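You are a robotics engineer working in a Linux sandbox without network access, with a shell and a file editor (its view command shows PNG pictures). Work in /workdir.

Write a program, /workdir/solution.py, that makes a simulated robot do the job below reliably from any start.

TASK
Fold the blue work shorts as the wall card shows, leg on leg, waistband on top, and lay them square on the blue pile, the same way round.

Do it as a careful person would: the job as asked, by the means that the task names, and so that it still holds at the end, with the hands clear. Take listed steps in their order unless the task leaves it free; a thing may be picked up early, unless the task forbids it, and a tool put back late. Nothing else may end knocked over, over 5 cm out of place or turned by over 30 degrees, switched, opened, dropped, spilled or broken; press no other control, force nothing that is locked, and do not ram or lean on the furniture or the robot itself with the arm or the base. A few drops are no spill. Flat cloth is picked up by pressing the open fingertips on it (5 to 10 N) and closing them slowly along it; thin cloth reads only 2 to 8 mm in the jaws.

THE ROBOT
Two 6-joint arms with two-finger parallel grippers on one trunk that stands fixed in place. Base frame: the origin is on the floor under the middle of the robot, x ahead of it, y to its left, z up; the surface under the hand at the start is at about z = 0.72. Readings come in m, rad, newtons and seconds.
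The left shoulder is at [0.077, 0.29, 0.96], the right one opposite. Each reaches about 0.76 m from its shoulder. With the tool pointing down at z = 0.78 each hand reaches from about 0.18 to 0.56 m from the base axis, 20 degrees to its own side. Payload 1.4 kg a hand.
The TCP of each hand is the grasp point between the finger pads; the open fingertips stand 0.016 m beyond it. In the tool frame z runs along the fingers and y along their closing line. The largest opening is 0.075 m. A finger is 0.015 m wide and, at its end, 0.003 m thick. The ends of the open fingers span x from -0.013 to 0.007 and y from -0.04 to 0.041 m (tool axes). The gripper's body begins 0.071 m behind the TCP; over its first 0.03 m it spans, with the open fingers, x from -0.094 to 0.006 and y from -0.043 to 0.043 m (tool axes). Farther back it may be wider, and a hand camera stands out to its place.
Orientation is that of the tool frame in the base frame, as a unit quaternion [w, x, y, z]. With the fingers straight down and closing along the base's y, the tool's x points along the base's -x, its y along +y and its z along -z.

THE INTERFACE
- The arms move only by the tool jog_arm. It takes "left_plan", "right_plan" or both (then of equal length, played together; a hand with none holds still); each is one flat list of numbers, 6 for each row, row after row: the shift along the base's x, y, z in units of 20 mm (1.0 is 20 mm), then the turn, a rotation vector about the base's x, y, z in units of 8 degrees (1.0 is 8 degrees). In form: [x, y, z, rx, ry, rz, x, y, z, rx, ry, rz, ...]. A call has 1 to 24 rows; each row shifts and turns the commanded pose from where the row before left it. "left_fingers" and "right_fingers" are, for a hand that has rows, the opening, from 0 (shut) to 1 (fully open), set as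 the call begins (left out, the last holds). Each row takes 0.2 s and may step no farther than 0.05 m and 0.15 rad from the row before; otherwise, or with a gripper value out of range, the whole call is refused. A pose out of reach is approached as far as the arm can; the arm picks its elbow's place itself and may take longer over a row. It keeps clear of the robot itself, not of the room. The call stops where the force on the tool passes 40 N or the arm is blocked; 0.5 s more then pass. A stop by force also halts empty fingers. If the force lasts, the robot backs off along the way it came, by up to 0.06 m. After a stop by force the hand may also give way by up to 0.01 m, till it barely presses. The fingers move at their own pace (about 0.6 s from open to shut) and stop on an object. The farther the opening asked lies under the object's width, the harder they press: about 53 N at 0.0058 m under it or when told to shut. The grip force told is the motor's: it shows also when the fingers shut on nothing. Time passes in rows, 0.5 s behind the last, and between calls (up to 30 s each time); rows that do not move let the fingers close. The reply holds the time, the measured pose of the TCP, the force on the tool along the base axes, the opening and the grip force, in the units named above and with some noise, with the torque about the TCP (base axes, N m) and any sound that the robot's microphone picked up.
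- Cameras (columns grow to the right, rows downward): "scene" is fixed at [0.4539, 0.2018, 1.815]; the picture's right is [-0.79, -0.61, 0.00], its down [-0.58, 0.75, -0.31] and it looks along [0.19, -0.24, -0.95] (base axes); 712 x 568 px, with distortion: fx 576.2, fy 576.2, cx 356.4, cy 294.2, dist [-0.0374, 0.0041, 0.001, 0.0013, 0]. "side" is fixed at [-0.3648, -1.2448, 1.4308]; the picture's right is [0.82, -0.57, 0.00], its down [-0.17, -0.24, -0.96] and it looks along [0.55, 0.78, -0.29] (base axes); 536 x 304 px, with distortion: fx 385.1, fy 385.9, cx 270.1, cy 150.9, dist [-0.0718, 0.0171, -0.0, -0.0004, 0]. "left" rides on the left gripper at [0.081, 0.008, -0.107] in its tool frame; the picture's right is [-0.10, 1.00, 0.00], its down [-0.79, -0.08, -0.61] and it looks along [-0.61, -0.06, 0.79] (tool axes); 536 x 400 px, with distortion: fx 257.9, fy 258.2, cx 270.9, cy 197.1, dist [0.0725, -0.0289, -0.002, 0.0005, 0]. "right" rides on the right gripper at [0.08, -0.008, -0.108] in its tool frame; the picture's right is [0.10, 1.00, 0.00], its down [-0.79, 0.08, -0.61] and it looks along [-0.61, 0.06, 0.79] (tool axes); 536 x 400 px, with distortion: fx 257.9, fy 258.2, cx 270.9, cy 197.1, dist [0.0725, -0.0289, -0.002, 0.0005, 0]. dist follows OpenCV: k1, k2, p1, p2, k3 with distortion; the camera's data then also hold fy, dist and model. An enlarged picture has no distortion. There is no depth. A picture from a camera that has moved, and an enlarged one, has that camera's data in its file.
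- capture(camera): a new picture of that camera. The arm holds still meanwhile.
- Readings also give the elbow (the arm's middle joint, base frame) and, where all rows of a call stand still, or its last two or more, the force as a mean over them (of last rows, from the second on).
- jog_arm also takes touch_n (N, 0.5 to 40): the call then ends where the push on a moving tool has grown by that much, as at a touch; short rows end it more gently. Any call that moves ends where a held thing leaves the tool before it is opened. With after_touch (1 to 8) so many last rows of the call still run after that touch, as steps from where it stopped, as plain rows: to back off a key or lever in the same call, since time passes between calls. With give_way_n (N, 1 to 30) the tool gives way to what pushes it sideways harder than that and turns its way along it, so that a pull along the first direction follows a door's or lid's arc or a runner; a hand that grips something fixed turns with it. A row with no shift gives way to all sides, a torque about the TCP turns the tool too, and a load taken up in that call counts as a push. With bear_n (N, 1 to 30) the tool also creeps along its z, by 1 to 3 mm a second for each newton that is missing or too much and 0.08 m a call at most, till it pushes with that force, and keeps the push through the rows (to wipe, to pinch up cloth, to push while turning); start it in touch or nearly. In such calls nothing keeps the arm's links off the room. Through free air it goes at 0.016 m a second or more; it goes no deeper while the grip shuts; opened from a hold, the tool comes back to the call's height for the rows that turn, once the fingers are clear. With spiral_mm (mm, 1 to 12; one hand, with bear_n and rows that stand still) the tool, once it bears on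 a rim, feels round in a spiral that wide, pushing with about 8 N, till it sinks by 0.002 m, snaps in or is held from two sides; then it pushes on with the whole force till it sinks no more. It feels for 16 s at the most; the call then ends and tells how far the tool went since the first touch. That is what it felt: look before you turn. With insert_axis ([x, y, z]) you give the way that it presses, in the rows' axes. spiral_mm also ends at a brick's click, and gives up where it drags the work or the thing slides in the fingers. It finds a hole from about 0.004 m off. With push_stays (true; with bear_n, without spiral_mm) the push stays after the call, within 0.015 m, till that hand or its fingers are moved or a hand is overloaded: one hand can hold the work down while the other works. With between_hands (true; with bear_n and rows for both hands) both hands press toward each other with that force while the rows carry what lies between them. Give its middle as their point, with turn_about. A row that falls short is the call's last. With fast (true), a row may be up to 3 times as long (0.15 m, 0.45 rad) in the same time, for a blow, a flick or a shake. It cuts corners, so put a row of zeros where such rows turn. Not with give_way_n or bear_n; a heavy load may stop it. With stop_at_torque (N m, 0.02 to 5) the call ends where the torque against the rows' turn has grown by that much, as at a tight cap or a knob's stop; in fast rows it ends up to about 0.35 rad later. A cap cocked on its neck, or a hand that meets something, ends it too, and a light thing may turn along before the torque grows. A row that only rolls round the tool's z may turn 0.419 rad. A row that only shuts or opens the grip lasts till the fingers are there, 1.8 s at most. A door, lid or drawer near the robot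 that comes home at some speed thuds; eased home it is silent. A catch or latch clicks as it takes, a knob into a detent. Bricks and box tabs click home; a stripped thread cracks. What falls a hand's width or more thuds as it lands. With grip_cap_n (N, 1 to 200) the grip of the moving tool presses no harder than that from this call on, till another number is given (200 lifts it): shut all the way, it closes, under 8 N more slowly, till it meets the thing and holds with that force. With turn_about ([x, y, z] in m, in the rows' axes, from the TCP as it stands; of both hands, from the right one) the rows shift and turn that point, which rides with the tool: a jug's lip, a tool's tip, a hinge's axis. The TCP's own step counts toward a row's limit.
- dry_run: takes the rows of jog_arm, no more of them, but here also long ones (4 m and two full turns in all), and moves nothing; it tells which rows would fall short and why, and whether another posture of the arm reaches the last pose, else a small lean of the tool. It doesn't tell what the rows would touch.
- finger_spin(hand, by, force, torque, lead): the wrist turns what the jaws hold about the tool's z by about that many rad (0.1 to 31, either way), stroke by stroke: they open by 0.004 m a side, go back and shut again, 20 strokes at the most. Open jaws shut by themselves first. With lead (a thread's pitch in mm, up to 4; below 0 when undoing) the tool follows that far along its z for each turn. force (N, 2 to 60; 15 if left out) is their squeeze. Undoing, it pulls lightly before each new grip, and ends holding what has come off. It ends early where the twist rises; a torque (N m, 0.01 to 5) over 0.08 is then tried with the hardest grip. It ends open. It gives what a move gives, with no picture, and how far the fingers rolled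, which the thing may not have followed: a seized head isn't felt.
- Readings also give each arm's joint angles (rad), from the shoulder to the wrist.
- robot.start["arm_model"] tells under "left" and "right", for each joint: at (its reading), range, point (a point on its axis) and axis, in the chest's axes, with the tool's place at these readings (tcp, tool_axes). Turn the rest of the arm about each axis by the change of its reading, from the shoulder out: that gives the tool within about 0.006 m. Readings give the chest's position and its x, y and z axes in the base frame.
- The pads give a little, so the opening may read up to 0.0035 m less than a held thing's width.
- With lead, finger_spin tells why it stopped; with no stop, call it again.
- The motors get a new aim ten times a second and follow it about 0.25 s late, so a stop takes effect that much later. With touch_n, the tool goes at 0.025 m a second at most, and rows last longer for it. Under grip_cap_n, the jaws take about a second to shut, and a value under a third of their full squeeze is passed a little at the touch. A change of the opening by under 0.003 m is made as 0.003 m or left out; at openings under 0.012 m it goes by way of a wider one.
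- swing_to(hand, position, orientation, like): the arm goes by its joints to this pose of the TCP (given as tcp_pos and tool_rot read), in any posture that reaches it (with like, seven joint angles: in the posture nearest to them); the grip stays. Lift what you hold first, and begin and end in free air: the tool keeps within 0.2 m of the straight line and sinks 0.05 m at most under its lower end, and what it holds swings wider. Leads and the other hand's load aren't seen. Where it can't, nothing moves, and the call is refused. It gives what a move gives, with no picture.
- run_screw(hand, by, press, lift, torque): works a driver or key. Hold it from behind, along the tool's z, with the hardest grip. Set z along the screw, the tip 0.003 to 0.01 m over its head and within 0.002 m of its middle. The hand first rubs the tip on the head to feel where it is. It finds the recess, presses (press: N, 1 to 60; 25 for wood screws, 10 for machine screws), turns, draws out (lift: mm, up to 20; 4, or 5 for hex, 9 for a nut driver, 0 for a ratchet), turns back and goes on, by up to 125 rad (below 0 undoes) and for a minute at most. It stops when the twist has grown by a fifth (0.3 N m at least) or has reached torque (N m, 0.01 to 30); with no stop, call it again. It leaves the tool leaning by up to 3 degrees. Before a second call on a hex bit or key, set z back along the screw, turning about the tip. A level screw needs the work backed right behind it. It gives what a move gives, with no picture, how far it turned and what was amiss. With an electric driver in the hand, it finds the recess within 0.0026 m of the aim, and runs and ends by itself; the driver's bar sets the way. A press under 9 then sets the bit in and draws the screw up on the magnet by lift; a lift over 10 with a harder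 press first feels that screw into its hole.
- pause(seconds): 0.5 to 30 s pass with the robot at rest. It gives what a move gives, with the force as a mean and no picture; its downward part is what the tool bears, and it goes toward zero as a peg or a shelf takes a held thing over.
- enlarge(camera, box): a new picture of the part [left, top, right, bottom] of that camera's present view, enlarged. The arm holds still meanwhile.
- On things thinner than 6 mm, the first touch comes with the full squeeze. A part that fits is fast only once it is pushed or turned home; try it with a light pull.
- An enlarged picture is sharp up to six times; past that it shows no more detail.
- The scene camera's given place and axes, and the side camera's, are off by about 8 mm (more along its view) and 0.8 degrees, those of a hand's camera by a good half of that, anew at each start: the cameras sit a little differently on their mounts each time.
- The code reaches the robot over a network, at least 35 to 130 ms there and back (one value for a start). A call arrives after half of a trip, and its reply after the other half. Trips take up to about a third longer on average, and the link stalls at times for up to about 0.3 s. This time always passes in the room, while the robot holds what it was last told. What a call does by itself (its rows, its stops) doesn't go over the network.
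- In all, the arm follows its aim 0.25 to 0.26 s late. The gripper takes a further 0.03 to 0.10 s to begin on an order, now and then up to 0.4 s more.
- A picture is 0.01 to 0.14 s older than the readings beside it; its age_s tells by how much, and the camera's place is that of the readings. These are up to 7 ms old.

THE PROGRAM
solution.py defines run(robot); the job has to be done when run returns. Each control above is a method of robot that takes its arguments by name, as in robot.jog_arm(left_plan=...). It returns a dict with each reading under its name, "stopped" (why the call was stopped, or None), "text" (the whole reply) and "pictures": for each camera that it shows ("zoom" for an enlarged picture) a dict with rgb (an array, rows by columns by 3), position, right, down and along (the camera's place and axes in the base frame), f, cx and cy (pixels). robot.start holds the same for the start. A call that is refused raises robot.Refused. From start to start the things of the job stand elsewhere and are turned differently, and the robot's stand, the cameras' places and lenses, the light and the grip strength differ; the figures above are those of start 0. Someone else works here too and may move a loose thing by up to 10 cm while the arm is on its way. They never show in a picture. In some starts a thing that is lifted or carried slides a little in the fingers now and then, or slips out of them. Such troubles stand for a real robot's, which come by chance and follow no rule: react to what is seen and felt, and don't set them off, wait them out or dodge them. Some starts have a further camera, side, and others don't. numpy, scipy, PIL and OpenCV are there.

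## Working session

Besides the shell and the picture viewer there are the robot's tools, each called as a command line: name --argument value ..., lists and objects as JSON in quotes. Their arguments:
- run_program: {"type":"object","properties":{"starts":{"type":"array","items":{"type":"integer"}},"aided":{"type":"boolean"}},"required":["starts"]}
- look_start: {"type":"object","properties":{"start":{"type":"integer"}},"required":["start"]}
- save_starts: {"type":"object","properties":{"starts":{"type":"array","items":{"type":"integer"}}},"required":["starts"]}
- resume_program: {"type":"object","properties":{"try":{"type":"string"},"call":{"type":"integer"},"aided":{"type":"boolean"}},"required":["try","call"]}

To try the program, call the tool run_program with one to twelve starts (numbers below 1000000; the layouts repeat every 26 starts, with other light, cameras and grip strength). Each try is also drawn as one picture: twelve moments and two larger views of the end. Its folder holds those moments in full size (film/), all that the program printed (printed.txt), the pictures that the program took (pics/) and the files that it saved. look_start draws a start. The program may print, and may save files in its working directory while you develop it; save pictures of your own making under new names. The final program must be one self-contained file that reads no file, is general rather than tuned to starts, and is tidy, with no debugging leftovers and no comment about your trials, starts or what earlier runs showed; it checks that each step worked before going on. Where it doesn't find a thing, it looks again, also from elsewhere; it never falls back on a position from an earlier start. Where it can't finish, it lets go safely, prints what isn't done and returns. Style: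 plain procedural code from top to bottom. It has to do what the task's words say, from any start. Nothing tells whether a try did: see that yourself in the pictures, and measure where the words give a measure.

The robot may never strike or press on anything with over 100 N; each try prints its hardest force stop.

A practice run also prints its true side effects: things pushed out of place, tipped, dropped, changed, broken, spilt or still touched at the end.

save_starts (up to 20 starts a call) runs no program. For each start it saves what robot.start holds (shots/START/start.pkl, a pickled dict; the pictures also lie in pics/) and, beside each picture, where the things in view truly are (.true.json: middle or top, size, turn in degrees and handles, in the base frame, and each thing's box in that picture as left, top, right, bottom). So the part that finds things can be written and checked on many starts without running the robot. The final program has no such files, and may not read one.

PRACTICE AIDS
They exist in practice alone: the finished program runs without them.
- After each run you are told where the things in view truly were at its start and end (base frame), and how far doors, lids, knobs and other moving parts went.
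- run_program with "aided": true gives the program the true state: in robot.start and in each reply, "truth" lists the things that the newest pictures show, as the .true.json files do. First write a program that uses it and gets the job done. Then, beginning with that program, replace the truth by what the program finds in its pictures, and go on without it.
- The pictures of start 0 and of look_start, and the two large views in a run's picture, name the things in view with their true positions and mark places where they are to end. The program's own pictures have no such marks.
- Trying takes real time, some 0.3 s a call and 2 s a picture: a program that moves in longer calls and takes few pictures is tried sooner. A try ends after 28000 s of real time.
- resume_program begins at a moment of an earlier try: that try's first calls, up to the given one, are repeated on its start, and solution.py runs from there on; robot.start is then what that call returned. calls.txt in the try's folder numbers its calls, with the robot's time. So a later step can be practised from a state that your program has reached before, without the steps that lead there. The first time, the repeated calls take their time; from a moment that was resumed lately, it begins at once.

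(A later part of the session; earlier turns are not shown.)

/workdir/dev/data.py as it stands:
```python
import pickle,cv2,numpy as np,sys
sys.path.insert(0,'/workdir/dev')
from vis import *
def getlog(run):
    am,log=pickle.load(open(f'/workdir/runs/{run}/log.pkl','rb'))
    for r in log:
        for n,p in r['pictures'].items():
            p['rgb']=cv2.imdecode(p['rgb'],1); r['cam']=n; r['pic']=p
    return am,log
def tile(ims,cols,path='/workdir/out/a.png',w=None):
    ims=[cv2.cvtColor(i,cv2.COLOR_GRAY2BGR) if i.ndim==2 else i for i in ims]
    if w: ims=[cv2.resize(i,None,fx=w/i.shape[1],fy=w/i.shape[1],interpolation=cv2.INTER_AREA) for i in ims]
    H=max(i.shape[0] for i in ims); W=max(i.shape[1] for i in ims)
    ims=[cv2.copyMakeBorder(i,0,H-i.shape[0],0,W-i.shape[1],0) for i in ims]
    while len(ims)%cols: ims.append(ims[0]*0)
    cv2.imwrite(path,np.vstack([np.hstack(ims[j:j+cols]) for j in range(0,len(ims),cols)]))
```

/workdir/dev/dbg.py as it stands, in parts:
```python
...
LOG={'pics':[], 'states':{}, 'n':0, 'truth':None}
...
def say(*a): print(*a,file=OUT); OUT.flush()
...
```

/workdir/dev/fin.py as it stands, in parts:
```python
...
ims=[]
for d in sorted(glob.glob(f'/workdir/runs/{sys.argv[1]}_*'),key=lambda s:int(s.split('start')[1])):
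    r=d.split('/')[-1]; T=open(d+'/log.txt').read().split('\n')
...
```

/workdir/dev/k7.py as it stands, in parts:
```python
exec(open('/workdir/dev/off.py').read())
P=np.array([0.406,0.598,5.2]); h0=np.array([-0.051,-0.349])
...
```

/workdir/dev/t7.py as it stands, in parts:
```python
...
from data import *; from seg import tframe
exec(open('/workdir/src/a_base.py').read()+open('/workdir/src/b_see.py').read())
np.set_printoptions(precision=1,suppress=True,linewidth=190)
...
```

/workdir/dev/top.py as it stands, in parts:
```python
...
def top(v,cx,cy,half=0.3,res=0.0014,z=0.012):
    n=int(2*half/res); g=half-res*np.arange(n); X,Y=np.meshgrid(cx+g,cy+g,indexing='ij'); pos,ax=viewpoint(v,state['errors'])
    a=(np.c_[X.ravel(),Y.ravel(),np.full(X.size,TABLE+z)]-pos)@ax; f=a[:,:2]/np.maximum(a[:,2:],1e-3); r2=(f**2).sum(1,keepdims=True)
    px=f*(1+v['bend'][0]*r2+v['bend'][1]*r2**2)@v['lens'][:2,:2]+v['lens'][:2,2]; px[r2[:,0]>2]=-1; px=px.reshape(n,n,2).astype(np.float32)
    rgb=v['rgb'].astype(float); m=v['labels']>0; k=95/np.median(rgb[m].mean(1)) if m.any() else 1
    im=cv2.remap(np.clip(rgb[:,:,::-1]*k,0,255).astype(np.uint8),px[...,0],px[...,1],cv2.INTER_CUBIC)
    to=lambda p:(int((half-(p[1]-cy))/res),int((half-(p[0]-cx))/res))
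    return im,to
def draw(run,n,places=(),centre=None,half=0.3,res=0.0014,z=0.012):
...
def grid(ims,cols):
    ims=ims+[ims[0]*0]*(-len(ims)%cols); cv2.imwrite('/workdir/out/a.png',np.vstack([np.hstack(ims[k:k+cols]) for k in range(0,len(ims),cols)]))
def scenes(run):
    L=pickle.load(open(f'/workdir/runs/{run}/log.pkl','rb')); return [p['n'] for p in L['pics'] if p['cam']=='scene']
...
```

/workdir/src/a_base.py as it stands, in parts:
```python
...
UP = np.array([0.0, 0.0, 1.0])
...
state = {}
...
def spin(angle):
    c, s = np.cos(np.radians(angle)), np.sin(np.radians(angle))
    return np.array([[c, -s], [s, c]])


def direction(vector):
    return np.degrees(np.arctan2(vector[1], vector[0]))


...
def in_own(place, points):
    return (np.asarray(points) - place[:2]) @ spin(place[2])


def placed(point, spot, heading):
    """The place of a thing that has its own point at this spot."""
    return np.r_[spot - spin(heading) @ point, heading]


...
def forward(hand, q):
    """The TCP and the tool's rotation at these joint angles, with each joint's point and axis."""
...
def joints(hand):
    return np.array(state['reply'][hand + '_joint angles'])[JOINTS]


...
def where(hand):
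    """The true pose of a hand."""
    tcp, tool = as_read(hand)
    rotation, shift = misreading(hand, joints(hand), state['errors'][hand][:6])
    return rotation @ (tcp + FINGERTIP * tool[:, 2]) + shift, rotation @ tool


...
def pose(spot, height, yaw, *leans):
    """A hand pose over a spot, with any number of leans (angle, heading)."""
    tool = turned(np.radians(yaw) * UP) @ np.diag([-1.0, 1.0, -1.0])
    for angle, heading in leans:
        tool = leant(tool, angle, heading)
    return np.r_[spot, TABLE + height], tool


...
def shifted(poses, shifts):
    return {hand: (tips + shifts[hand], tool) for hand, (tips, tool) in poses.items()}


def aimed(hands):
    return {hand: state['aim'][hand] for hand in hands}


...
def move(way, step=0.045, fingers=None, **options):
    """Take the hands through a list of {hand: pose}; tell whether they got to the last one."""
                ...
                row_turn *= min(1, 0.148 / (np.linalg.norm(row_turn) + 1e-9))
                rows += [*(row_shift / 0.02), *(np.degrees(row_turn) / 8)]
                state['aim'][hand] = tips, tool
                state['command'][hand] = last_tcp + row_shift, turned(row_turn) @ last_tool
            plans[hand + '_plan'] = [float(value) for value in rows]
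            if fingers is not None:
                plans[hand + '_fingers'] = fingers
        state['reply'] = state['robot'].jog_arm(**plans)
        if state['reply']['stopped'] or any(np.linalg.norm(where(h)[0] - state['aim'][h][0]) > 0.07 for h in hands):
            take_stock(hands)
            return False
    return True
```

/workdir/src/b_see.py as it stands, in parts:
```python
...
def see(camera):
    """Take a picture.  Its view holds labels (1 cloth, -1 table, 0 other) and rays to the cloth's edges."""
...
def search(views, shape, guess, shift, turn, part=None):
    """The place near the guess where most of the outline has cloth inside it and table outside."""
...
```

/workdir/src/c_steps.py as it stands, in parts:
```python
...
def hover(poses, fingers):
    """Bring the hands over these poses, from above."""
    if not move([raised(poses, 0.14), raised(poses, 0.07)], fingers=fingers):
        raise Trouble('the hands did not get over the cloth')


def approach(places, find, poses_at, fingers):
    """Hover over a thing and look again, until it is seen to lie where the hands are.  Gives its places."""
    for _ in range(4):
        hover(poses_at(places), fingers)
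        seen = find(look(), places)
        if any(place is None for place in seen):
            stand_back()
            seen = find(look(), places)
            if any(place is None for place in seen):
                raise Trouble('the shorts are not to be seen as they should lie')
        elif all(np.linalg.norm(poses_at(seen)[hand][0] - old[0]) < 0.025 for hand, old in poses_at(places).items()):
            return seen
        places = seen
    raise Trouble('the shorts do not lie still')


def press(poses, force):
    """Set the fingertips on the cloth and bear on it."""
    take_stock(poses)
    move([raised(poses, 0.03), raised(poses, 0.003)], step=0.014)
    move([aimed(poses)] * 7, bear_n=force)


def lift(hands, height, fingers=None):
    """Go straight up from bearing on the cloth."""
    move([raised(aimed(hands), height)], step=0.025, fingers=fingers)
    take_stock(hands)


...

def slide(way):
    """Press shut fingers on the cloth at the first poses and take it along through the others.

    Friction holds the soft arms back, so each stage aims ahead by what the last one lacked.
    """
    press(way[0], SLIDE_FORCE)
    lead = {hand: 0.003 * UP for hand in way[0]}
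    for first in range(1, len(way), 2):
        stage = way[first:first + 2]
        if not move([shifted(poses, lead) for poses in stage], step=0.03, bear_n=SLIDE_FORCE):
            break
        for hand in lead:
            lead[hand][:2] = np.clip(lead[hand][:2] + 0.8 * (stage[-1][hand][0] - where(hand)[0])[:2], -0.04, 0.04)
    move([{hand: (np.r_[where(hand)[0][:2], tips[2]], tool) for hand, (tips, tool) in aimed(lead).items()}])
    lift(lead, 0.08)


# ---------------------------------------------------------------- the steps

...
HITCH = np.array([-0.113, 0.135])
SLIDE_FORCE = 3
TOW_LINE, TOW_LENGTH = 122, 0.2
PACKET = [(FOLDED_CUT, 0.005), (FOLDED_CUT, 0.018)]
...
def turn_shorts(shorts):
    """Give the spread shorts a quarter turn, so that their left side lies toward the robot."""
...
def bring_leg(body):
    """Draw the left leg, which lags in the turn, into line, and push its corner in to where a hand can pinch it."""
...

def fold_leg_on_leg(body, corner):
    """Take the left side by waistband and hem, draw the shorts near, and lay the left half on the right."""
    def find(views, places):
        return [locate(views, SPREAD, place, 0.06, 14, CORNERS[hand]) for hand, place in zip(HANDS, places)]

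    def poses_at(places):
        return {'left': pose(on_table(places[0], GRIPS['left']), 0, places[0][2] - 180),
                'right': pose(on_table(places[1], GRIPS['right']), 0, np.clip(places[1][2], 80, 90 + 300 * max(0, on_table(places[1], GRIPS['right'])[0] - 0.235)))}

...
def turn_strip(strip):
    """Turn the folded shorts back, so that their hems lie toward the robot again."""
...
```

View /workdir/runs/032_start11/film.png

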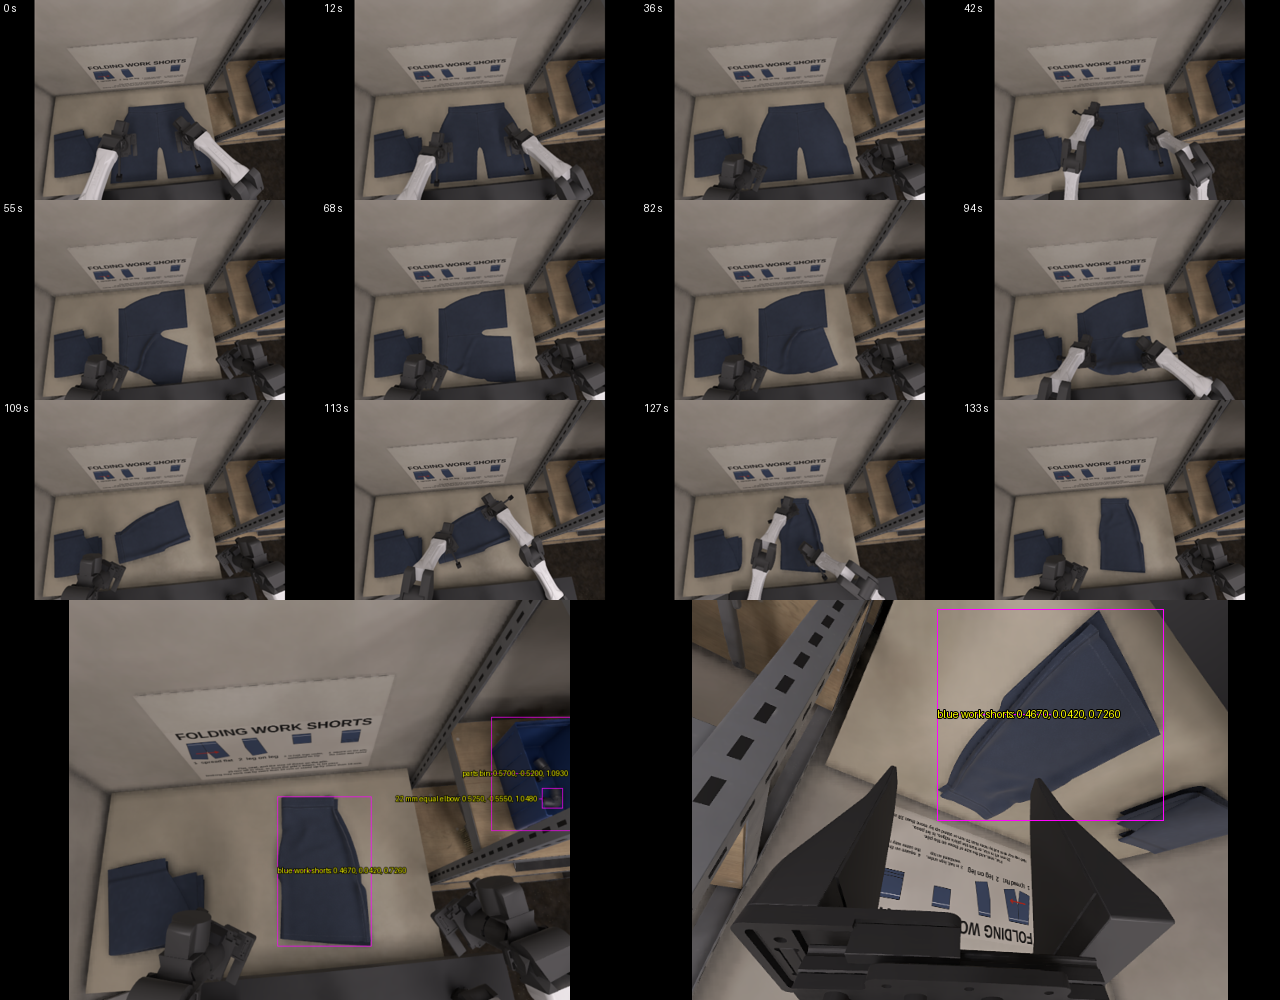

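```bash
cd /workdir && cat > dev/y2.py <<'E'
def tq(tag):
    h='right'; r=state['reply']; q=joints(h); tcp,R,P,A=forward(h,q); F=np.array(r[h+'_wrist_force']);T=np.array(r[h+'_wrist_torque'])
    say('TQ',tag,where(h)[0],'e',((where(h)[0]-state['aim'][h][0])*1e3).round(),'q',np.degrees(q).round(1),'F',F,'tau',(np.cross(A,tcp-P)@F+A@T).round(2))
def entry():
    path=[((0.56,-0.072),108),((0.52,-0.09),100),((0.478,-0.105),92),((0.438,-0.097),78),((0.414,-0.071),62),((0.355,-0.054),48)]
    P=lambda k,z:{'right':pose(path[k][0],z,path[k][1])}
    for k in (0,2,3,5):
        hover(P(k,0),0); press(P(k,0),3); tq('static %d'%k); lift(['right'],0.08)
    hover(P(0,0),0); press(P(0,0),3); tq('start')
    for k in range(1,6):
        a,b=P(k-1,0.003)['right'],P(k,0.003)['right']
        for s in (0.5,1):
            move([{'right':(a[0]+(b[0]-a[0])*s,b[1])}]); tq('slide %.1f'%(k-1+s))
    lift(['right'],0.08)
E
python dev/mk.py dev dev/y2.py 030_start11:76
```

```text
(no output)
```

resume_program --try "030_start11" --call 76

```text
start 11: the program ran to its end; ended at 155 s after 30 calls; force stops 0; side effects: none; picture: runs/033_start11/film.png
truly, at the start (base frame, m): blue work shorts middle [0.421, 0.045, 0.723], its own corners (two of the hem, then the upper outer ends) [[0.183, 0.362, 0.726], [0.183, -0.272, 0.726], [0.662, -0.154, 0.727], [0.662, 0.239, 0.731]], the middle of its top edge [0.663, 0.045, 0.722], 100% lying open; folded blue work shorts middle [0.394, 0.563, 0.744], turned -82.0 degrees; folded blue work shorts middle [0.376, 0.564, 0.728], turned -84.0 degrees
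truly, at the end (base frame, m): blue work shorts middle [0.415, 0.093, 0.728], its own corners (two of the hem, then the upper outer ends) [[0.46, -0.147, 0.737], [0.49, -0.168, 0.722], [0.509, 0.314, 0.725], [0.487, 0.317, 0.74]], the middle of its top edge [0.313, 0.324, 0.722], 45% lying open
```

```bash
cd /workdir && grep TQ runs/033_start11/log.txt
```

```text
TQ static 0 [ 0.568 -0.069  0.719] e [ 8.  3. -4.] q [ 28.6  71.9  45.3  48.9  88.3 -77.6] F [-3.9 -2.2  0.7] tau [-0.18  0.56  1.1   1.01  0.08  0.15]
TQ static 2 [ 0.475 -0.104  0.717] e [-3.  1. -6.] q [ 29.3  59.2  70.6  46.8  87.1 -60.9] F [-3.  -1.6  4.3] tau [-0.02 -1.22  0.22  0.82  0.07  0.08]
TQ static 3 [ 0.437 -0.097  0.718] e [-1.  0. -5.] q [ 32.   54.2  80.7  41.2  87.5 -44.1] F [-1.7 -1.6  4.1] tau [-0.25 -1.22  0.02  0.6   0.15  0.05]
TQ static 5 [ 0.354 -0.054  0.714] e [-1.  0. -9.] q [40.1 48.8 92.6 34.9 87.5 -5.9] F [-2.4 -1.1  4.7] tau [ 0.23 -1.23  0.14  0.69 -0.1   0.1 ]
TQ start [ 0.567 -0.066  0.718] e [ 7.  6. -5.] q [ 28.8  71.8  45.5  48.6  88.  -77.5] F [-4.3 -2.4  2.7] tau [-0.19 -0.42  0.67  1.04  0.1   0.18]
TQ slide 0.5 [ 0.561 -0.068  0.719] e [21. 13. -4.] q [ 28.8  70.9  47.   47.9  88.1 -70.1] F [7.2 3.7 1.9] tau [ 0.22 -2.69 -2.91 -1.95 -0.   -0.4 ]
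TQ slide 1.0 [ 0.539 -0.079  0.718] e [19. 11. -5.] q [ 28.8  72.6  43.2  56.3  87.8 -69.8] F [-6.6 -3.5  0.8] tau [-0.16  1.14  1.93  1.73  0.1   0.25]
TQ slide 1.5 [ 0.522 -0.086  0.715] e [23. 12. -8.] q [ 28.8  67.5  54.1  50.4  87.7 -61.7] F [7.8 4.1 2.1] tau [ 0.21 -2.89 -3.26 -2.08  0.08 -0.36]
TQ slide 2.0 [ 0.506 -0.091  0.718] e [28. 14. -5.] q [ 29.2  60.9  66.9  43.1  87.8 -61.2] F [6.8 4.8 2.7] tau [ 0.75 -3.11 -3.55 -2.07 -0.07 -0.37]
TQ slide 2.5 [ 0.486 -0.092  0.718] e [28.  9. -5.] q [ 29.9  59.   70.6  41.7  88.9 -46.8] F [3.9 2.  2.7] tau [ 0.08 -2.12 -2.11 -1.01  0.1  -0.21]
TQ slide 3.0 [ 0.466 -0.09   0.718] e [28.  7. -5.] q [ 31.4  55.3  78.   37.9  89.1 -45. ] F [5.9 2.5 3. ] tau [-0.26 -2.62 -2.93 -1.48  0.28 -0.24]
TQ slide 3.5 [ 0.45  -0.081  0.718] e [24.  3. -5.] q [ 32.3  56.1  76.4  39.9  89.7 -27.9] F [-1.2 -1.8  3.3] tau [-0.39 -1.    0.02  0.51  0.22 -0.05]
TQ slide 4.0 [ 0.439 -0.071  0.718] e [25. -0. -5.] q [ 34.3  56.   76.8  40.2  90.3 -25.7] F [-0.5 -3.7  5. ] tau [-1.23 -1.61 -0.14  0.65  0.66 -0.16]
TQ slide 4.5 [ 0.413 -0.059  0.718] e [28.  3. -5.] q [ 36.2  53.2  82.1  37.5  90.5 -10.3] F [ 3.3 -0.8  1.6] tau [-1.04 -1.16 -1.17 -0.54  0.44 -0.19]
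TQ slide 5.0 [ 0.383 -0.047  0.719] e [28.  7. -4.] q [39.6 49.6 89.1 33.8 90.5 -6.6] F [5.4 0.4 5. ] tau [-1.24 -2.81 -2.56 -0.89  0.58 -0.2 ]
```

```bash
cd /workdir && cat > dev/y1.py <<'E'
_m2=move
def move(way,*a,**kw):
    ok=_m2(way,*a,**kw)
    if kw.get('bear_n') and 'right' in way[0]:
        see('right'); see('left'); say('Z',where('right')[0])
        if where('right')[0][2]<0.708:
            state['reply']=state['robot'].pause(seconds=1); say('Z after pause',where('right')[0],state['reply']['text'])
    return ok
def entry():
    turn_strip(np.array([0.366,-0.166,99.328]))
E
python dev/mk.py dev dev/y1.py 030_start11:76
```

```text
(no output)
```

resume_program --try "030_start11" --call 76

```text
start 11: the program ran to its end; ended at 135 s after 35 calls; force stops 0; side effects: none; picture: runs/034_start11/film.png
truly, at the start (base frame, m): blue work shorts middle [0.421, 0.045, 0.723], its own corners (two of the hem, then the upper outer ends) [[0.183, 0.362, 0.726], [0.183, -0.272, 0.726], [0.662, -0.154, 0.727], [0.662, 0.239, 0.731]], the middle of its top edge [0.663, 0.045, 0.722], 100% lying open; folded blue work shorts middle [0.394, 0.563, 0.744], turned -82.0 degrees; folded blue work shorts middle [0.376, 0.564, 0.728], turned -84.0 degrees
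truly, at the end (base frame, m): blue work shorts middle [0.465, 0.044, 0.726], its own corners (two of the hem, then the upper outer ends) [[0.203, -0.066, 0.733], [0.192, -0.074, 0.722], [0.684, -0.064, 0.725], [0.693, -0.045, 0.739]], the middle of its top edge [0.721, 0.128, 0.723], 51% lying open; 22 mm equal elbow middle [0.574, -0.492, 1.048], turned -161.0 degrees; 22 mm equal elbow middle [0.525, -0.555, 1.048], turned -12.0 degrees; parts bin middle [0.57, -0.52, 1.093], turned -90.0 degrees
```

```bash
cd /workdir && grep -E "^Z| r p=" runs/034_start11/log.txt | cut -c1-200; python dev/view.py 034_start11 R 81-100 3
```

```text
#77 move         t=113.1 r p=[ 0.591 -0.064  0.801] e=[ 9. -4. 11.] r=[ 1. -1. -0.] z=[ 0.26  0.12 -0.96] F=[6.7, 3.8, 0.4] w=0.0
#81 move         t=115.4 r p=[ 0.58  -0.061  0.725] e=[3. 0. 2.] r=[ 0. -0.  0.] z=[ 0.19  0.09 -0.98] F=[6.9, 2.1, -1.3] w=0.0
#82 move         t=117.4 r p=[ 0.583 -0.057  0.718] e=[ 6.  4. -5.] r=[ 0. -0.  0.] z=[ 0.19  0.09 -0.98] F=[-2.4, -1.5, 3.7] w=0.0
Z [ 0.583 -0.057  0.718]
#85 move         t=119.0 r p=[ 0.556 -0.072  0.717] e=[24. 15. -6.] r=[ 2. -4.  1.] z=[ 0.12  0.08 -0.99] F=[8.7, 4.6, 3.4] w=0.0
Z [ 0.556 -0.072  0.717]
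#88 move         t=120.5 r p=[ 0.499 -0.093  0.715] e=[36. 18. -8.] r=[ 2. -6.  1.] z=[ 0.1   0.1  -0.99] F=[6.3, 2.9, 6.1] w=0.0
Z [ 0.499 -0.093  0.715]
#91 move         t=122.0 r p=[ 0.445 -0.098  0.718] e=[49. 19. -5.] r=[ 3. -9.  1.] z=[ 0.15  0.14 -0.98] F=[6.3, 2.5, 6.6] w=0.0
Z [ 0.445 -0.098  0.718]
#94 move         t=123.7 r p=[ 0.391 -0.085  0.719] e=[53. 19. -4.] r=[ 2. -9.  1.] z=[ 0.16  0.16 -0.97] F=[4.6, -1.2, 10.3] w=0.0
Z [ 0.391 -0.085  0.719]
#97 move         t=125.4 r p=[ 0.34  -0.061  0.721] e=[46. 17. -2.] r=[ 3. -8.  0.] z=[ 0.14  0.19 -0.97] F=[4.6, 0.9, 10.7] w=0.0
Z [ 0.34  -0.061  0.721]
#100 move         t=126.8 r p=[ 0.292 -0.026  0.722] e=[34. 14. -1.] r=[ 2. -6.  0.] z=[ 0.1   0.22 -0.97] F=[1.9, -2.6, 9.7] w=0.0
Z [ 0.292 -0.026  0.722]
#103 move         t=128.4 r p=[0.257 0.011 0.723] e=[18.  5.  0.] r=[ 1. -3. -0.] z=[ 0.05  0.23 -0.97] F=[1.5, -2.7, 7.1] w=0.0
Z [0.257 0.011 0.723]
#106 move         t=129.4 r p=[0.259 0.01  0.722] e=[ 2. -1. -1.] r=[-0. -0.  1.] z=[ 0.    0.21 -0.98] F=[-2.8, -4.3, 7.4] w=0.0
#107 move         t=130.8 r p=[0.26  0.008 0.788] e=[  3.  -3. -15.] r=[-0.  0.  0.] z=[-0.    0.2  -0.98] F=[-1.1, -1.2, -3.2] w=0.0
#108 move         t=134.5 r p=[ 0.255 -0.255  1.053] e=[0. 5. 3.] r=[0. 0. 0.] z=[ 0.31  0.15 -0.94] F=[0.0, 0.8, -2.4] w=0.075
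```

View /workdir/out/a.png

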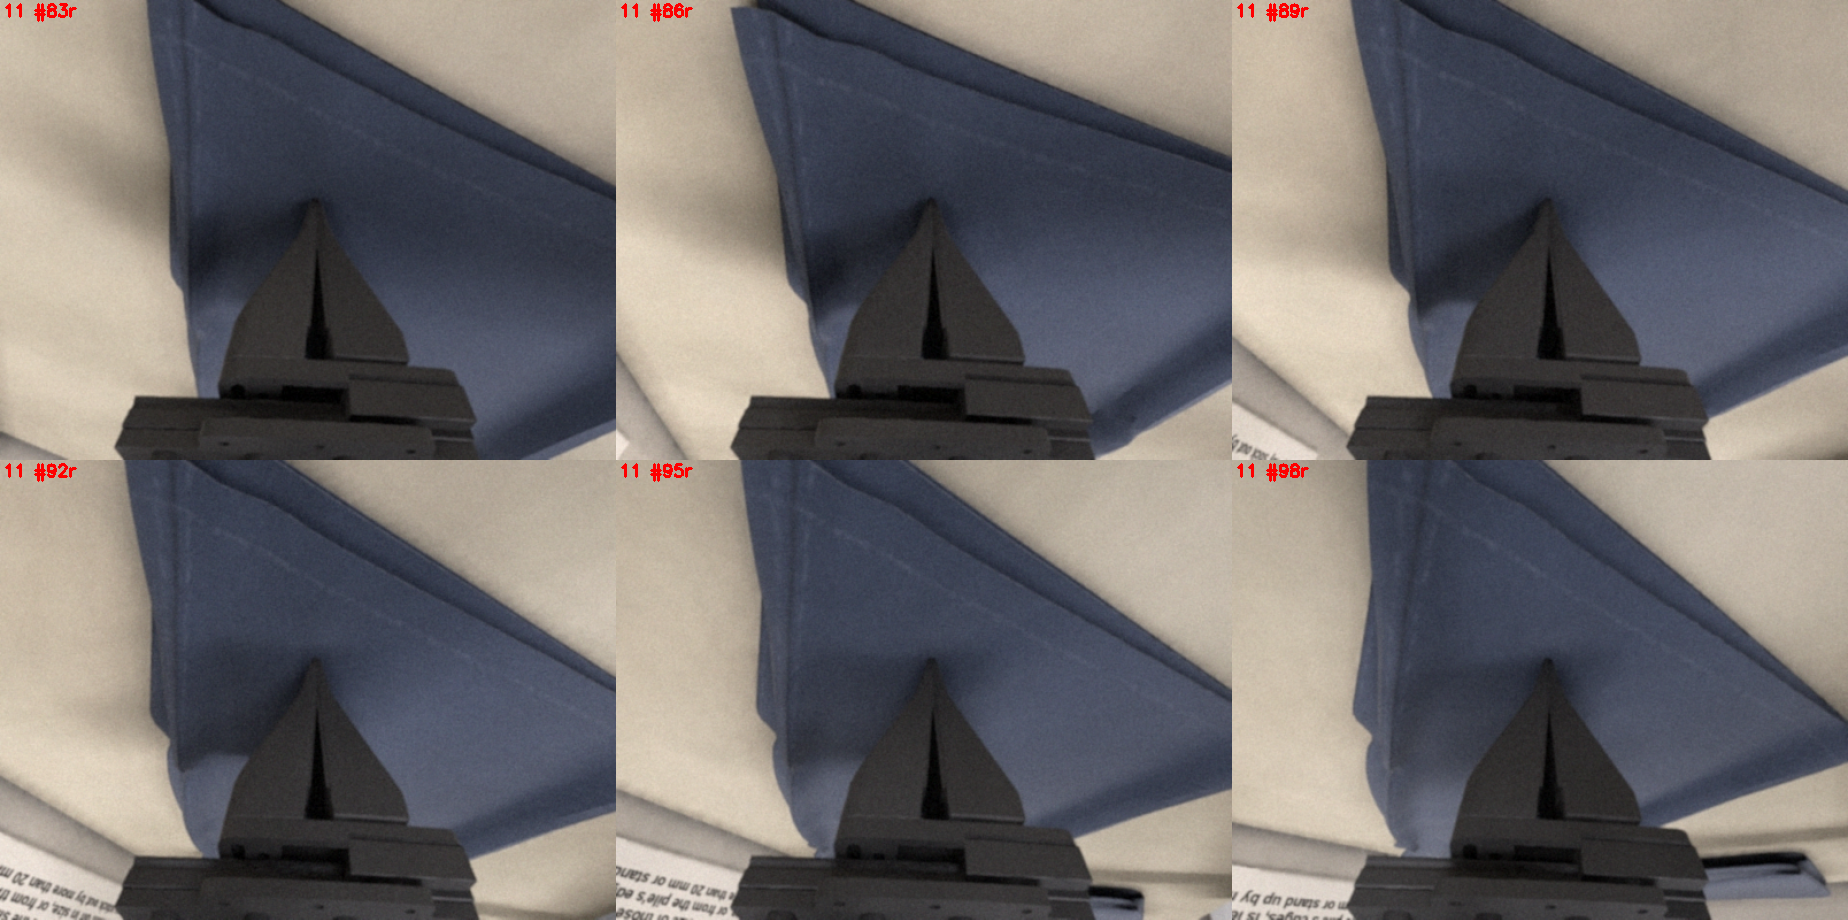

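```bash
cd /workdir && python - <<'E'
s=open('src/c_steps.py').read()
a=s.index('def slide(way):'); b=s.index('# ---------------------------------------------------------------- the steps')
s=s[:a]+'''def slide(way):
    """Press shut fingers on the cloth at the first poses and take it along through the others.

    Friction holds the soft arms back, so each stage aims ahead by what the last one lacked.
    """
    press(way[0], 3)
    lead = {hand: 0.003 * UP for hand in way[0]}
    for poses in way[1:]:
        if not move([shifted(poses, lead)], step=0.025, bear_n=1):
            break
        for hand in lead:
            lead[hand][:2] = np.clip(lead[hand][:2] + 0.7 * (poses[hand][0] - where(hand)[0])[:2], -0.06, 0.06)
    move([{hand: (np.r_[where(hand)[0][:2], tips[2]], tool) for hand, (tips, tool) in aimed(lead).items()}])
    lift(lead, 0.08)


'''+s[b:]
s=s.replace("SLIDE_FORCE = 3\n","")
open('src/c_steps.py','w').write(s)
s=open('src/a_base.py').read()
s=s.replace('''        if state['reply']['stopped'] or any(np.linalg.norm(where(h)[0] - state['aim'][h][0]) > 0.07 for h in hands):
''','''        short = max(np.linalg.norm(where(hand)[0] - state['aim'][hand][0]) for hand in hands)
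        if state['reply']['stopped'] or short > (0.1 if 'bear_n' in options else 0.05):
''')
open('src/a_base.py','w').write(s)
E
cat > dev/y1.py <<'E'
def entry():
    if LOG['n']<30:
        b=turn_shorts(state['home']); b,c=bring_leg(b)
    else:
        turn_strip(np.array([0.366,-0.166,99.328]))
E
python dev/mk.py dev dev/y1.py 030_start5:25 030_start11:76
```

```text
(no output)
```

resume_program --try "030_start5" --call 25

```text
start 5: the program ran to its end; ended at 97 s after 48 calls; force stops 0; side effects: none; picture: runs/035_start5/film.png
truly, at the start (base frame, m): blue work shorts middle [0.548, 0.026, 0.723], its own corners (two of the hem, then the upper outer ends) [[0.315, 0.346, 0.727], [0.306, -0.288, 0.727], [0.787, -0.176, 0.727], [0.792, 0.217, 0.731]], the middle of its top edge [0.79, 0.022, 0.722], 100% lying open
truly, at the end (base frame, m): blue work shorts middle [0.498, 0.039, 0.724], its own corners (two of the hem, then the upper outer ends) [[0.348, -0.242, 0.723], [0.774, -0.193, 0.723], [0.654, 0.285, 0.726], [0.264, 0.242, 0.731]], the middle of its top edge [0.455, 0.281, 0.722], 87% lying open
```

resume_program --try "030_start11" --call 76

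```text
start 11: the program ran to its end; ended at 138 s after 26 calls; force stops 0; side effects: none; picture: runs/036_start11/film.png
truly, at the start (base frame, m): blue work shorts middle [0.421, 0.045, 0.723], its own corners (two of the hem, then the upper outer ends) [[0.183, 0.362, 0.726], [0.183, -0.272, 0.726], [0.662, -0.154, 0.727], [0.662, 0.239, 0.731]], the middle of its top edge [0.663, 0.045, 0.722], 100% lying open; folded blue work shorts middle [0.394, 0.563, 0.744], turned -82.0 degrees; folded blue work shorts middle [0.376, 0.564, 0.728], turned -84.0 degrees
truly, at the end (base frame, m): blue work shorts middle [0.469, 0.047, 0.726], its own corners (two of the hem, then the upper outer ends) [[0.21, -0.066, 0.736], [0.199, -0.075, 0.722], [0.69, -0.056, 0.725], [0.698, -0.037, 0.74]], the middle of its top edge [0.723, 0.135, 0.722], 50% lying open; 22 mm equal elbow middle [0.574, -0.492, 1.048], turned -161.0 degrees; 22 mm equal elbow middle [0.525, -0.555, 1.048], turned -12.0 degrees; parts bin middle [0.57, -0.52, 1.093], turned -90.0 degrees
```

```bash
cd /workdir && grep -E "(slide|lift) .* l p|locate" runs/035_start5/log.txt | cut -c1-150;echo; grep -E "(slide|lift) .* r p|locate" runs/036_start11/log.txt | cut -c1-150; sed -i 's/    if t:$/    if t and fr is not None:/' dev/top.py; cat > /tmp/a.py <<'E'
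exec(open('/workdir/dev/top.py').read())
grid([draw(r,n,centre=(0.48,0.1),half=0.45,res=0.0024) for r in ('035_start5','036_start11') for n in scenes(r)[1:]],5)
E
python /tmp/a.py
```

```text
#29 locate <lambda> ['s', 'l', 'r'] guess [ 0.307  0.026 -0.621] -> [ 0.307  0.025 -0.455] agree 0.82 differ 0.00 doubt [0.023 0.028 0.079] n 515
#32 slide        t=47.6 l p=[0.674 0.219 0.72 ] e=[ 22. -15.  -3.] r=[-1. -4. -2.] z=[ 0.31 -0.06 -0.95] F=[5.7, -3.0, 1.2] w=0.0
#33 slide        t=48.8 l p=[0.636 0.259 0.718] e=[ 28. -14.  -5.] r=[-1. -4. -2.] z=[ 0.18 -0.03 -0.98] F=[-8.2, 0.4, 4.5] w=0.0
#34 slide        t=49.9 l p=[0.601 0.286 0.717] e=[ 34. -12.  -6.] r=[-1. -5. -1.] z=[ 0.09 -0.02 -1.  ] F=[5.4, -2.1, 4.1] w=0.0
#35 slide        t=51.0 l p=[0.566 0.304 0.717] e=[39. -9. -6.] r=[-1. -6. -1.] z=[ 0.1  -0.01 -0.99] F=[4.7, -1.8, 4.4] w=0.0
#36 slide        t=52.0 l p=[0.531 0.313 0.717] e=[44. -6. -6.] r=[-0. -7. -2.] z=[ 0.12 -0.   -0.99] F=[4.6, -1.2, 3.7] w=0.0
#37 slide        t=53.0 l p=[0.494 0.315 0.717] e=[48. -2. -6.] r=[ 0. -7. -1.] z=[ 0.13  0.   -0.99] F=[5.5, -1.0, 5.6] w=0.0
#38 slide        t=54.1 l p=[0.456 0.308 0.717] e=[51.  1. -6.] r=[ 1. -8. -1.] z=[ 0.14  0.01 -0.99] F=[4.5, 0.1, 6.5] w=0.0
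#39 slide        t=55.2 l p=[0.418 0.292 0.718] e=[53.  2. -5.] r=[ 1. -9. -0.] z=[ 0.15  0.02 -0.99] F=[3.8, 1.6, 7.1] w=0.0
#40 slide        t=56.3 l p=[0.38  0.269 0.718] e=[52.  3. -5.] r=[ 2. -8. -1.] z=[ 0.14  0.03 -0.99] F=[3.9, 1.3, 7.4] w=0.0
#41 slide        t=57.5 l p=[0.343 0.239 0.718] e=[48.  2. -5.] r=[ 2. -8. -0.] z=[ 0.13  0.03 -0.99] F=[3.9, 2.0, 9.4] w=0.0
#42 slide        t=58.5 l p=[0.308 0.205 0.719] e=[42.  3. -4.] r=[ 2. -7. -0.] z=[ 0.12  0.03 -0.99] F=[3.3, 2.9, 11.2] w=0.0
#43 slide        t=59.6 l p=[0.273 0.166 0.72 ] e=[32.  5. -3.] r=[ 2. -5. -0.] z=[ 0.1   0.03 -0.99] F=[0.8, 3.5, 10.4] w=0.0
#44 slide        t=60.4 l p=[0.276 0.17  0.719] e=[ 2.  4. -4.] r=[ 2.  1. -0.] z=[-0.01  0.03 -1.  ] F=[-3.8, 1.3, 10.0] w=0.0
#45 lift         t=61.8 l p=[0.28  0.168 0.788] e=[  7.   2. -15.] r=[0. 0. 0.] z=[-0.01  0.01 -1.  ] F=[-0.3, -0.9, -3.5] w=0.0
#49 locate bring_leg ['s', 'l', 'r'] guess [ 0.467 -0.195 87.379] -> [ 0.453 -0.198 89.893] agree 1.00 differ 0.00 doubt [0.068 0.055 0.207] n 165
#49 locate bring_leg ['s', 'l', 'r'] guess [ 0.373 -0.18  64.893] -> [ 0.376 -0.185 66.393] agree 0.83 differ 0.00 doubt [0.085 0.06  0.523] n 133
#53 slide        t=73.6 l p=[0.373 0.212 0.719] e=[-0. -1. -4.] r=[ 0. -0. -0.] z=[ 0.  0. -1.] F=[-2.0, 1.0, 4.7] w=0.0
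#54 slide        t=74.4 l p=[0.373 0.212 0.719] e=[-1. -1. -4.] r=[ 0. -0.  0.] z=[ 0.  0. -1.] F=[-1.7, -0.4, 4.5] w=0.0
#55 slide        t=75.1 l p=[0.373 0.212 0.719] e=[-1. -1. -4.] r=[ 0. -0.  0.] z=[ 0.  0. -1.] F=[-2.5, 0.5, 4.8] w=0.0
#56 slide        t=75.9 l p=[0.374 0.213 0.719] e=[-1. -1. -4.] r=[ 0. -0.  0.] z=[ 0.  0. -1.] F=[-2.0, 0.5, 4.4] w=0.0
#57 slide        t=76.7 l p=[0.374 0.213 0.719] e=[-1. -1. -4.] r=[ 0. -0.  0.] z=[ 0.  0. -1.] F=[-1.5, 0.3, 4.0] w=0.0
#58 slide        t=77.5 l p=[0.373 0.212 0.719] e=[-0. -1. -4.] r=[ 0.  0. -0.] z=[-0.  0. -1.] F=[-1.6, 0.9, 4.1] w=0.0
#59 lift         t=78.9 l p=[0.37  0.214 0.79 ] e=[ -3.   1. -13.] r=[0. 1. 0.] z=[-0.02  0.01 -1.  ] F=[0.6, -0.5, -1.7] w=0.0
#63 locate bring_leg ['s', 'l', 'r'] guess [ 0.453 -0.198 89.893] -> [ 0.459 -0.199 90.077] agree 1.00 differ 0.00 doubt [0.073 0.056 0.394] n 160
#73 locate bring_leg ['s', 'l', 'r'] guess [ 0.641 -0.176 98.077] -> [  0.63   -0.108 115.698] agree 1.00 differ 0.00 doubt [0.085 0.063 0.595] n 127

#80 locate find_strip ['s', 'l', 'r'] guess [ 0.366 -0.166 99.328] -> [ 0.359 -0.162 97.756] agree 0.79 differ 0.00 doubt [0.031 0.022 0.095] n 513
#83 slide        t=118.5 r p=[ 0.58  -0.059  0.718] e=[24. 16. -5.] r=[ 2. -5.  1.] z=[ 0.17  0.09 -0.98] F=[1.8, 1.1, 1.9] w=0.0
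#84 slide        t=119.5 r p=[ 0.532 -0.086  0.704] e=[ 17.  12. -19.] r=[ 1. -2.  1.] z=[ 0.04  0.04 -1.  ] F=[9.5, 5.5, 0.2] w=0.0
#85 slide        t=120.6 r p=[ 0.526 -0.087  0.715] e=[35. 20. -8.] r=[ 2. -6.  1.] z=[ 0.1   0.08 -0.99] F=[7.5, 4.8, 2.5] w=0.0
#86 slide        t=121.6 r p=[ 0.494 -0.097  0.718] e=[43. 21. -5.] r=[ 2. -7.  1.] z=[ 0.13  0.1  -0.99] F=[5.3, 3.3, 4.2] w=0.0
#87 slide        t=122.6 r p=[ 0.464 -0.101  0.718] e=[48. 21. -5.] r=[ 2. -8.  1.] z=[ 0.14  0.11 -0.98] F=[6.7, 1.0, 4.0] w=0.0
#88 slide        t=123.6 r p=[ 0.435 -0.1    0.718] e=[51. 20. -5.] r=[ 2. -8.  0.] z=[ 0.15  0.12 -0.98] F=[3.9, 1.4, 6.4] w=0.0
#89 slide        t=124.6 r p=[ 0.406 -0.094  0.719] e=[53. 21. -4.] r=[ 2. -9. -0.] z=[ 0.16  0.14 -0.98] F=[5.9, 0.7, 7.8] w=0.0
#90 slide        t=125.8 r p=[ 0.377 -0.087  0.72 ] e=[51. 20. -3.] r=[ 2. -9.  0.] z=[ 0.15  0.15 -0.98] F=[5.8, 1.9, 6.8] w=0.0
#91 slide        t=126.8 r p=[ 0.353 -0.076  0.721] e=[49. 18. -2.] r=[ 1. -8. -0.] z=[ 0.14  0.16 -0.98] F=[5.8, -0.5, 6.7] w=0.0
#92 slide        t=127.8 r p=[ 0.327 -0.062  0.721] e=[44. 15. -2.] r=[ 1. -7. -0.] z=[ 0.12  0.16 -0.98] F=[4.0, -0.8, 7.6] w=0.0
#93 slide        t=128.8 r p=[ 0.306 -0.045  0.722] e=[37. 13. -1.] r=[ 0. -6. -0.] z=[ 0.1   0.17 -0.98] F=[1.7, -0.7, 5.0] w=0.0
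#94 slide        t=129.8 r p=[ 0.288 -0.028  0.722] e=[30.  9. -1.] r=[-0. -5. -1.] z=[ 0.08  0.17 -0.98] F=[1.0, -2.2, 5.2] w=0.0
#95 slide        t=130.8 r p=[ 0.274 -0.009  0.722] e=[22.  3. -1.] r=[-1. -3. -0.] z=[ 0.05  0.18 -0.98] F=[-1.5, -3.6, 5.3] w=0.0
#96 slide        t=131.9 r p=[0.265 0.015 0.722] e=[17. -1. -1.] r=[-2. -2. -0.] z=[ 0.03  0.18 -0.98] F=[-2.7, -5.4, 6.4] w=0.0
#97 slide        t=132.7 r p=[0.269 0.014 0.722] e=[ 4. -1. -1.] r=[-2.  1.  0.] z=[-0.01  0.18 -0.98] F=[-3.5, -3.6, 4.2] w=0.0
#98 lift         t=134.1 r p=[0.273 0.017 0.793] e=[  8.   3. -10.] r=[-1.  0.  0.] z=[-0.    0.19 -0.98] F=[0.3, -0.7, -2.3] w=0.0
#102 locate turn_strip ['s', 'l', 'r'] guess [  0.261   0.239 -12.   ] -> [  0.262   0.232 -10.759] agree 0.99 differ 0.00 doubt [0.051 0.038 0.134] n
```

View /workdir/out/a.png

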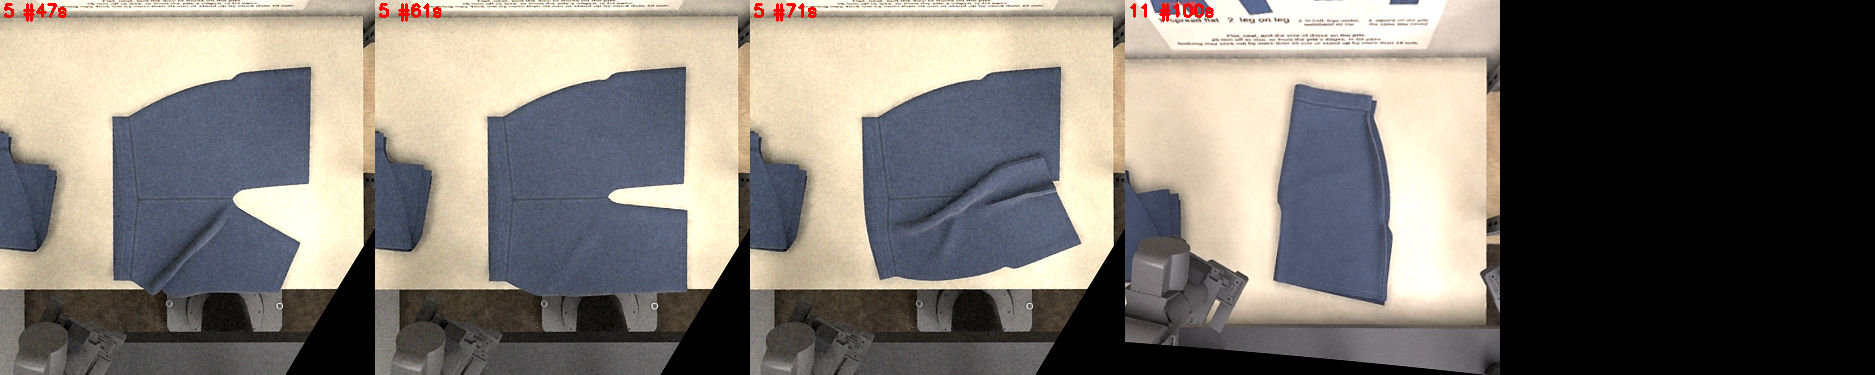

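```bash
cd /workdir && cat > dev/k9.py <<'E'
"layer offsets by stage"
exec(open('/workdir/dev/off.py').read())
import re
for d in sorted(glob.glob(f'/workdir/runs/{sys.argv[1]}_*'),key=lambda s:int(s.split('start')[1])):
    T=open(d+'/log.txt').read().split('\n'); tr=[(int(l[1:].split()[0]),l.split()[2],np.array(eval(l[l.index('[['):l.index(']]')+2]))) for l in T if ' TRUTH ' in l]
    f=[t for t in tr if t[1]=='fold_leg_on_leg']; s=[t for t in tr if t[1]=='turn_strip']; out=[]
    if len(f)<3: continue
    hand=lambda n,h:[np.array(re.search(r'p=\[(.*?)\]',l)[1].split(),float) for l in T if re.match(r'#\d+ \S+ +t=\S+ %s p='%h,l) and int(l[1:].split()[0])<=n][-1]
    for n,w,c in f[1:]+s[:1]:
        th=direction(c[2,:2]-c[1,:2])-direction((0.479,0.121)); R=spin(th)
        out.append(f"A {((c[3,:2]-c[2,:2])@R*1e3).round()} B {((c[0,:2]-c[1,:2])@R*1e3).round()}")
    n,w,c=f[2]; th=direction(c[2,:2]-c[1,:2])-direction((0.479,0.121)); R=spin(th); pl=placed((0.479,-0.196),c[2,:2],th)
    n1=f[1][0]; land=[in_own(pl,hand(n1+1,h)[:2])*1e3 for h in 'lr']
    n0,_,c0=[t for t in tr if t[1]=='approach' and t[0]<f[0][0]][-1]; npinch=max(int(l[1:].split()[0]) for l in T if re.match(r'#\d+ press',l) and int(l[1:].split()[0])<f[0][0])
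    g=[(hand(npinch,h)[:2]-c0[k,:2])@spin(t)*1e3 for h,k,t in(('l',3,92),('r',0,108))]
    print(d.split('start')[1],'grip-corner',g[0].round(),g[1].round(),'land',land[0].round(),land[1].round(),'|',' | '.join(out[1:]))
E
python dev/k9.py 030; python dev/k9.py 029
```

```text
1 grip-corner [-31.  -7.] [ 36. -22.] land [ 449. -178.] [  37. -292.] | A [-2. 12.] B [-1. 19.] | A [-3.  7.] B [-2. 18.]
3 grip-corner [-30.  -3.] [ 34. -16.] land [ 477. -146.] [  65. -277.] | A [21. 45.] B [14. 13.] | A [ 9. 33.] B [11. 10.]
4 grip-corner [-30.  -6.] [46. -4.] land [ 457. -171.] [  38. -284.] | A [ 1. 16.] B [ 3. 15.] | A [-1. 11.] B [2. 8.]
6 grip-corner [-33. -11.] [ 34. -17.] land [ 452. -177.] [  37. -283.] | A [-2.  2.] B [-2. 19.] | A [-4. -1.] B [-3. 14.]
7 grip-corner [-29.  -5.] [ 25. -12.] land [ 466. -156.] [  49. -287.] | A [12. 29.] B [ 6. 13.] | A [ 6. 22.] B [5. 9.]
8 grip-corner [-31.  -2.] [ 38. -12.] land [ 478. -139.] [  66. -277.] | A [27. 46.] B [ 8. 21.] | A [13. 36.] B [ 9. 15.]
9 grip-corner [-34. -10.] [ 32. -11.] land [ 472. -148.] [  57. -282.] | A [15. 33.] B [ 3. 23.] | A [ 8. 25.] B [ 1. 21.]
10 grip-corner [-31.   2.] [ 42. -13.] land [ 474. -143.] [  64. -274.] | A [27. 51.] B [10. 19.] | A [16. 44.] B [ 8. 16.]
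11 grip-corner [-31.  -8.] [42. -5.] land [ 456. -167.] [  38. -281.] | A [ 6. 24.] B [ 8. 14.] | A [ 2. 24.] B [9. 7.]
13 grip-corner [-28.   1.] [ 33. -10.] land [ 477. -136.] [  70. -278.] | A [29. 56.] B [ 8. 26.] | A [14. 47.] B [ 8. 22.]
19 grip-corner [-30.   0.] [40. -7.] land [ 450. -172.] [  41. -290.] | A [-4. 18.] B [ 3. 23.] | A [-6. 10.] B [ 1. 20.]
0 grip-corner [-30.  -9.] [36. -8.] land [ 451. -175.] [  37. -290.] | A [-4.  9.] B [ 6. 21.] | A [-4.  6.] B [ 6. 18.]
1 grip-corner [-34. -11.] [ 36. -22.] land [ 450. -176.] [  36. -290.] | A [-1.  7.] B [ 1. 16.] | A [-3.  2.] B [-1. 12.]
2 grip-corner [-35. -10.] [ 33. -17.] land [ 452. -176.] [  39. -297.] | A [-1. -2.] B [5. 5.] | A [-2. -5.] B [4. 2.]
3 grip-corner [-31.  -8.] [ 35. -16.] land [ 448. -172.] [  37. -288.] | A [-1.  4.] B [7. 6.] | A [-0.  2.] B [6. 5.]
4 grip-corner [-31.  -8.] [43. -9.] land [ 449. -177.] [  28. -280.] | A [-3. -1.] B [-1. 13.] | A [-4. -4.] B [-1. 14.]
5 grip-corner [-30. -10.] [ 26. -13.] land [ 464. -170.] [  43. -294.] | A [7. 8.] B [ 3. 20.] | A [-2. -2.] B [ 4. 20.]
7 grip-corner [-28.  -9.] [ 25. -16.] land [ 451. -174.] [  32. -290.] | A [-4.  6.] B [ 1. 12.] | A [-5.  4.] B [ 1. 11.]
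11 grip-corner [-31.  -7.] [41. -3.] land [ 453. -164.] [  35. -283.] | A [ 2. 16.] B [9. 8.] | A [9. 8.] B [8. 6.]
12 grip-corner [-28.  -4.] [ 31. -11.] land [ 452. -172.] [  39. -292.] | A [ 1. 18.] B [ 5. 13.] | A [-3. 14.] B [ 5. 13.]
15 grip-corner [-31.  -9.] [ 33. -10.] land [ 450. -175.] [  36. -291.] | A [-2.  7.] B [4. 9.] | A [-5.  3.] B [2. 7.]
16 grip-corner [-31.  -8.] [ 34. -10.] land [ 453. -175.] [  33. -291.] | A [-4. -4.] B [1. 5.] | A [-4. -7.] B [1. 6.]
19 grip-corner [-29.  -3.] [ 39. -10.] land [ 448. -171.] [  36. -291.] | A [-6.  8.] B [ 2. 17.] | A [-7.  7.] B [ 3. 19.]
```

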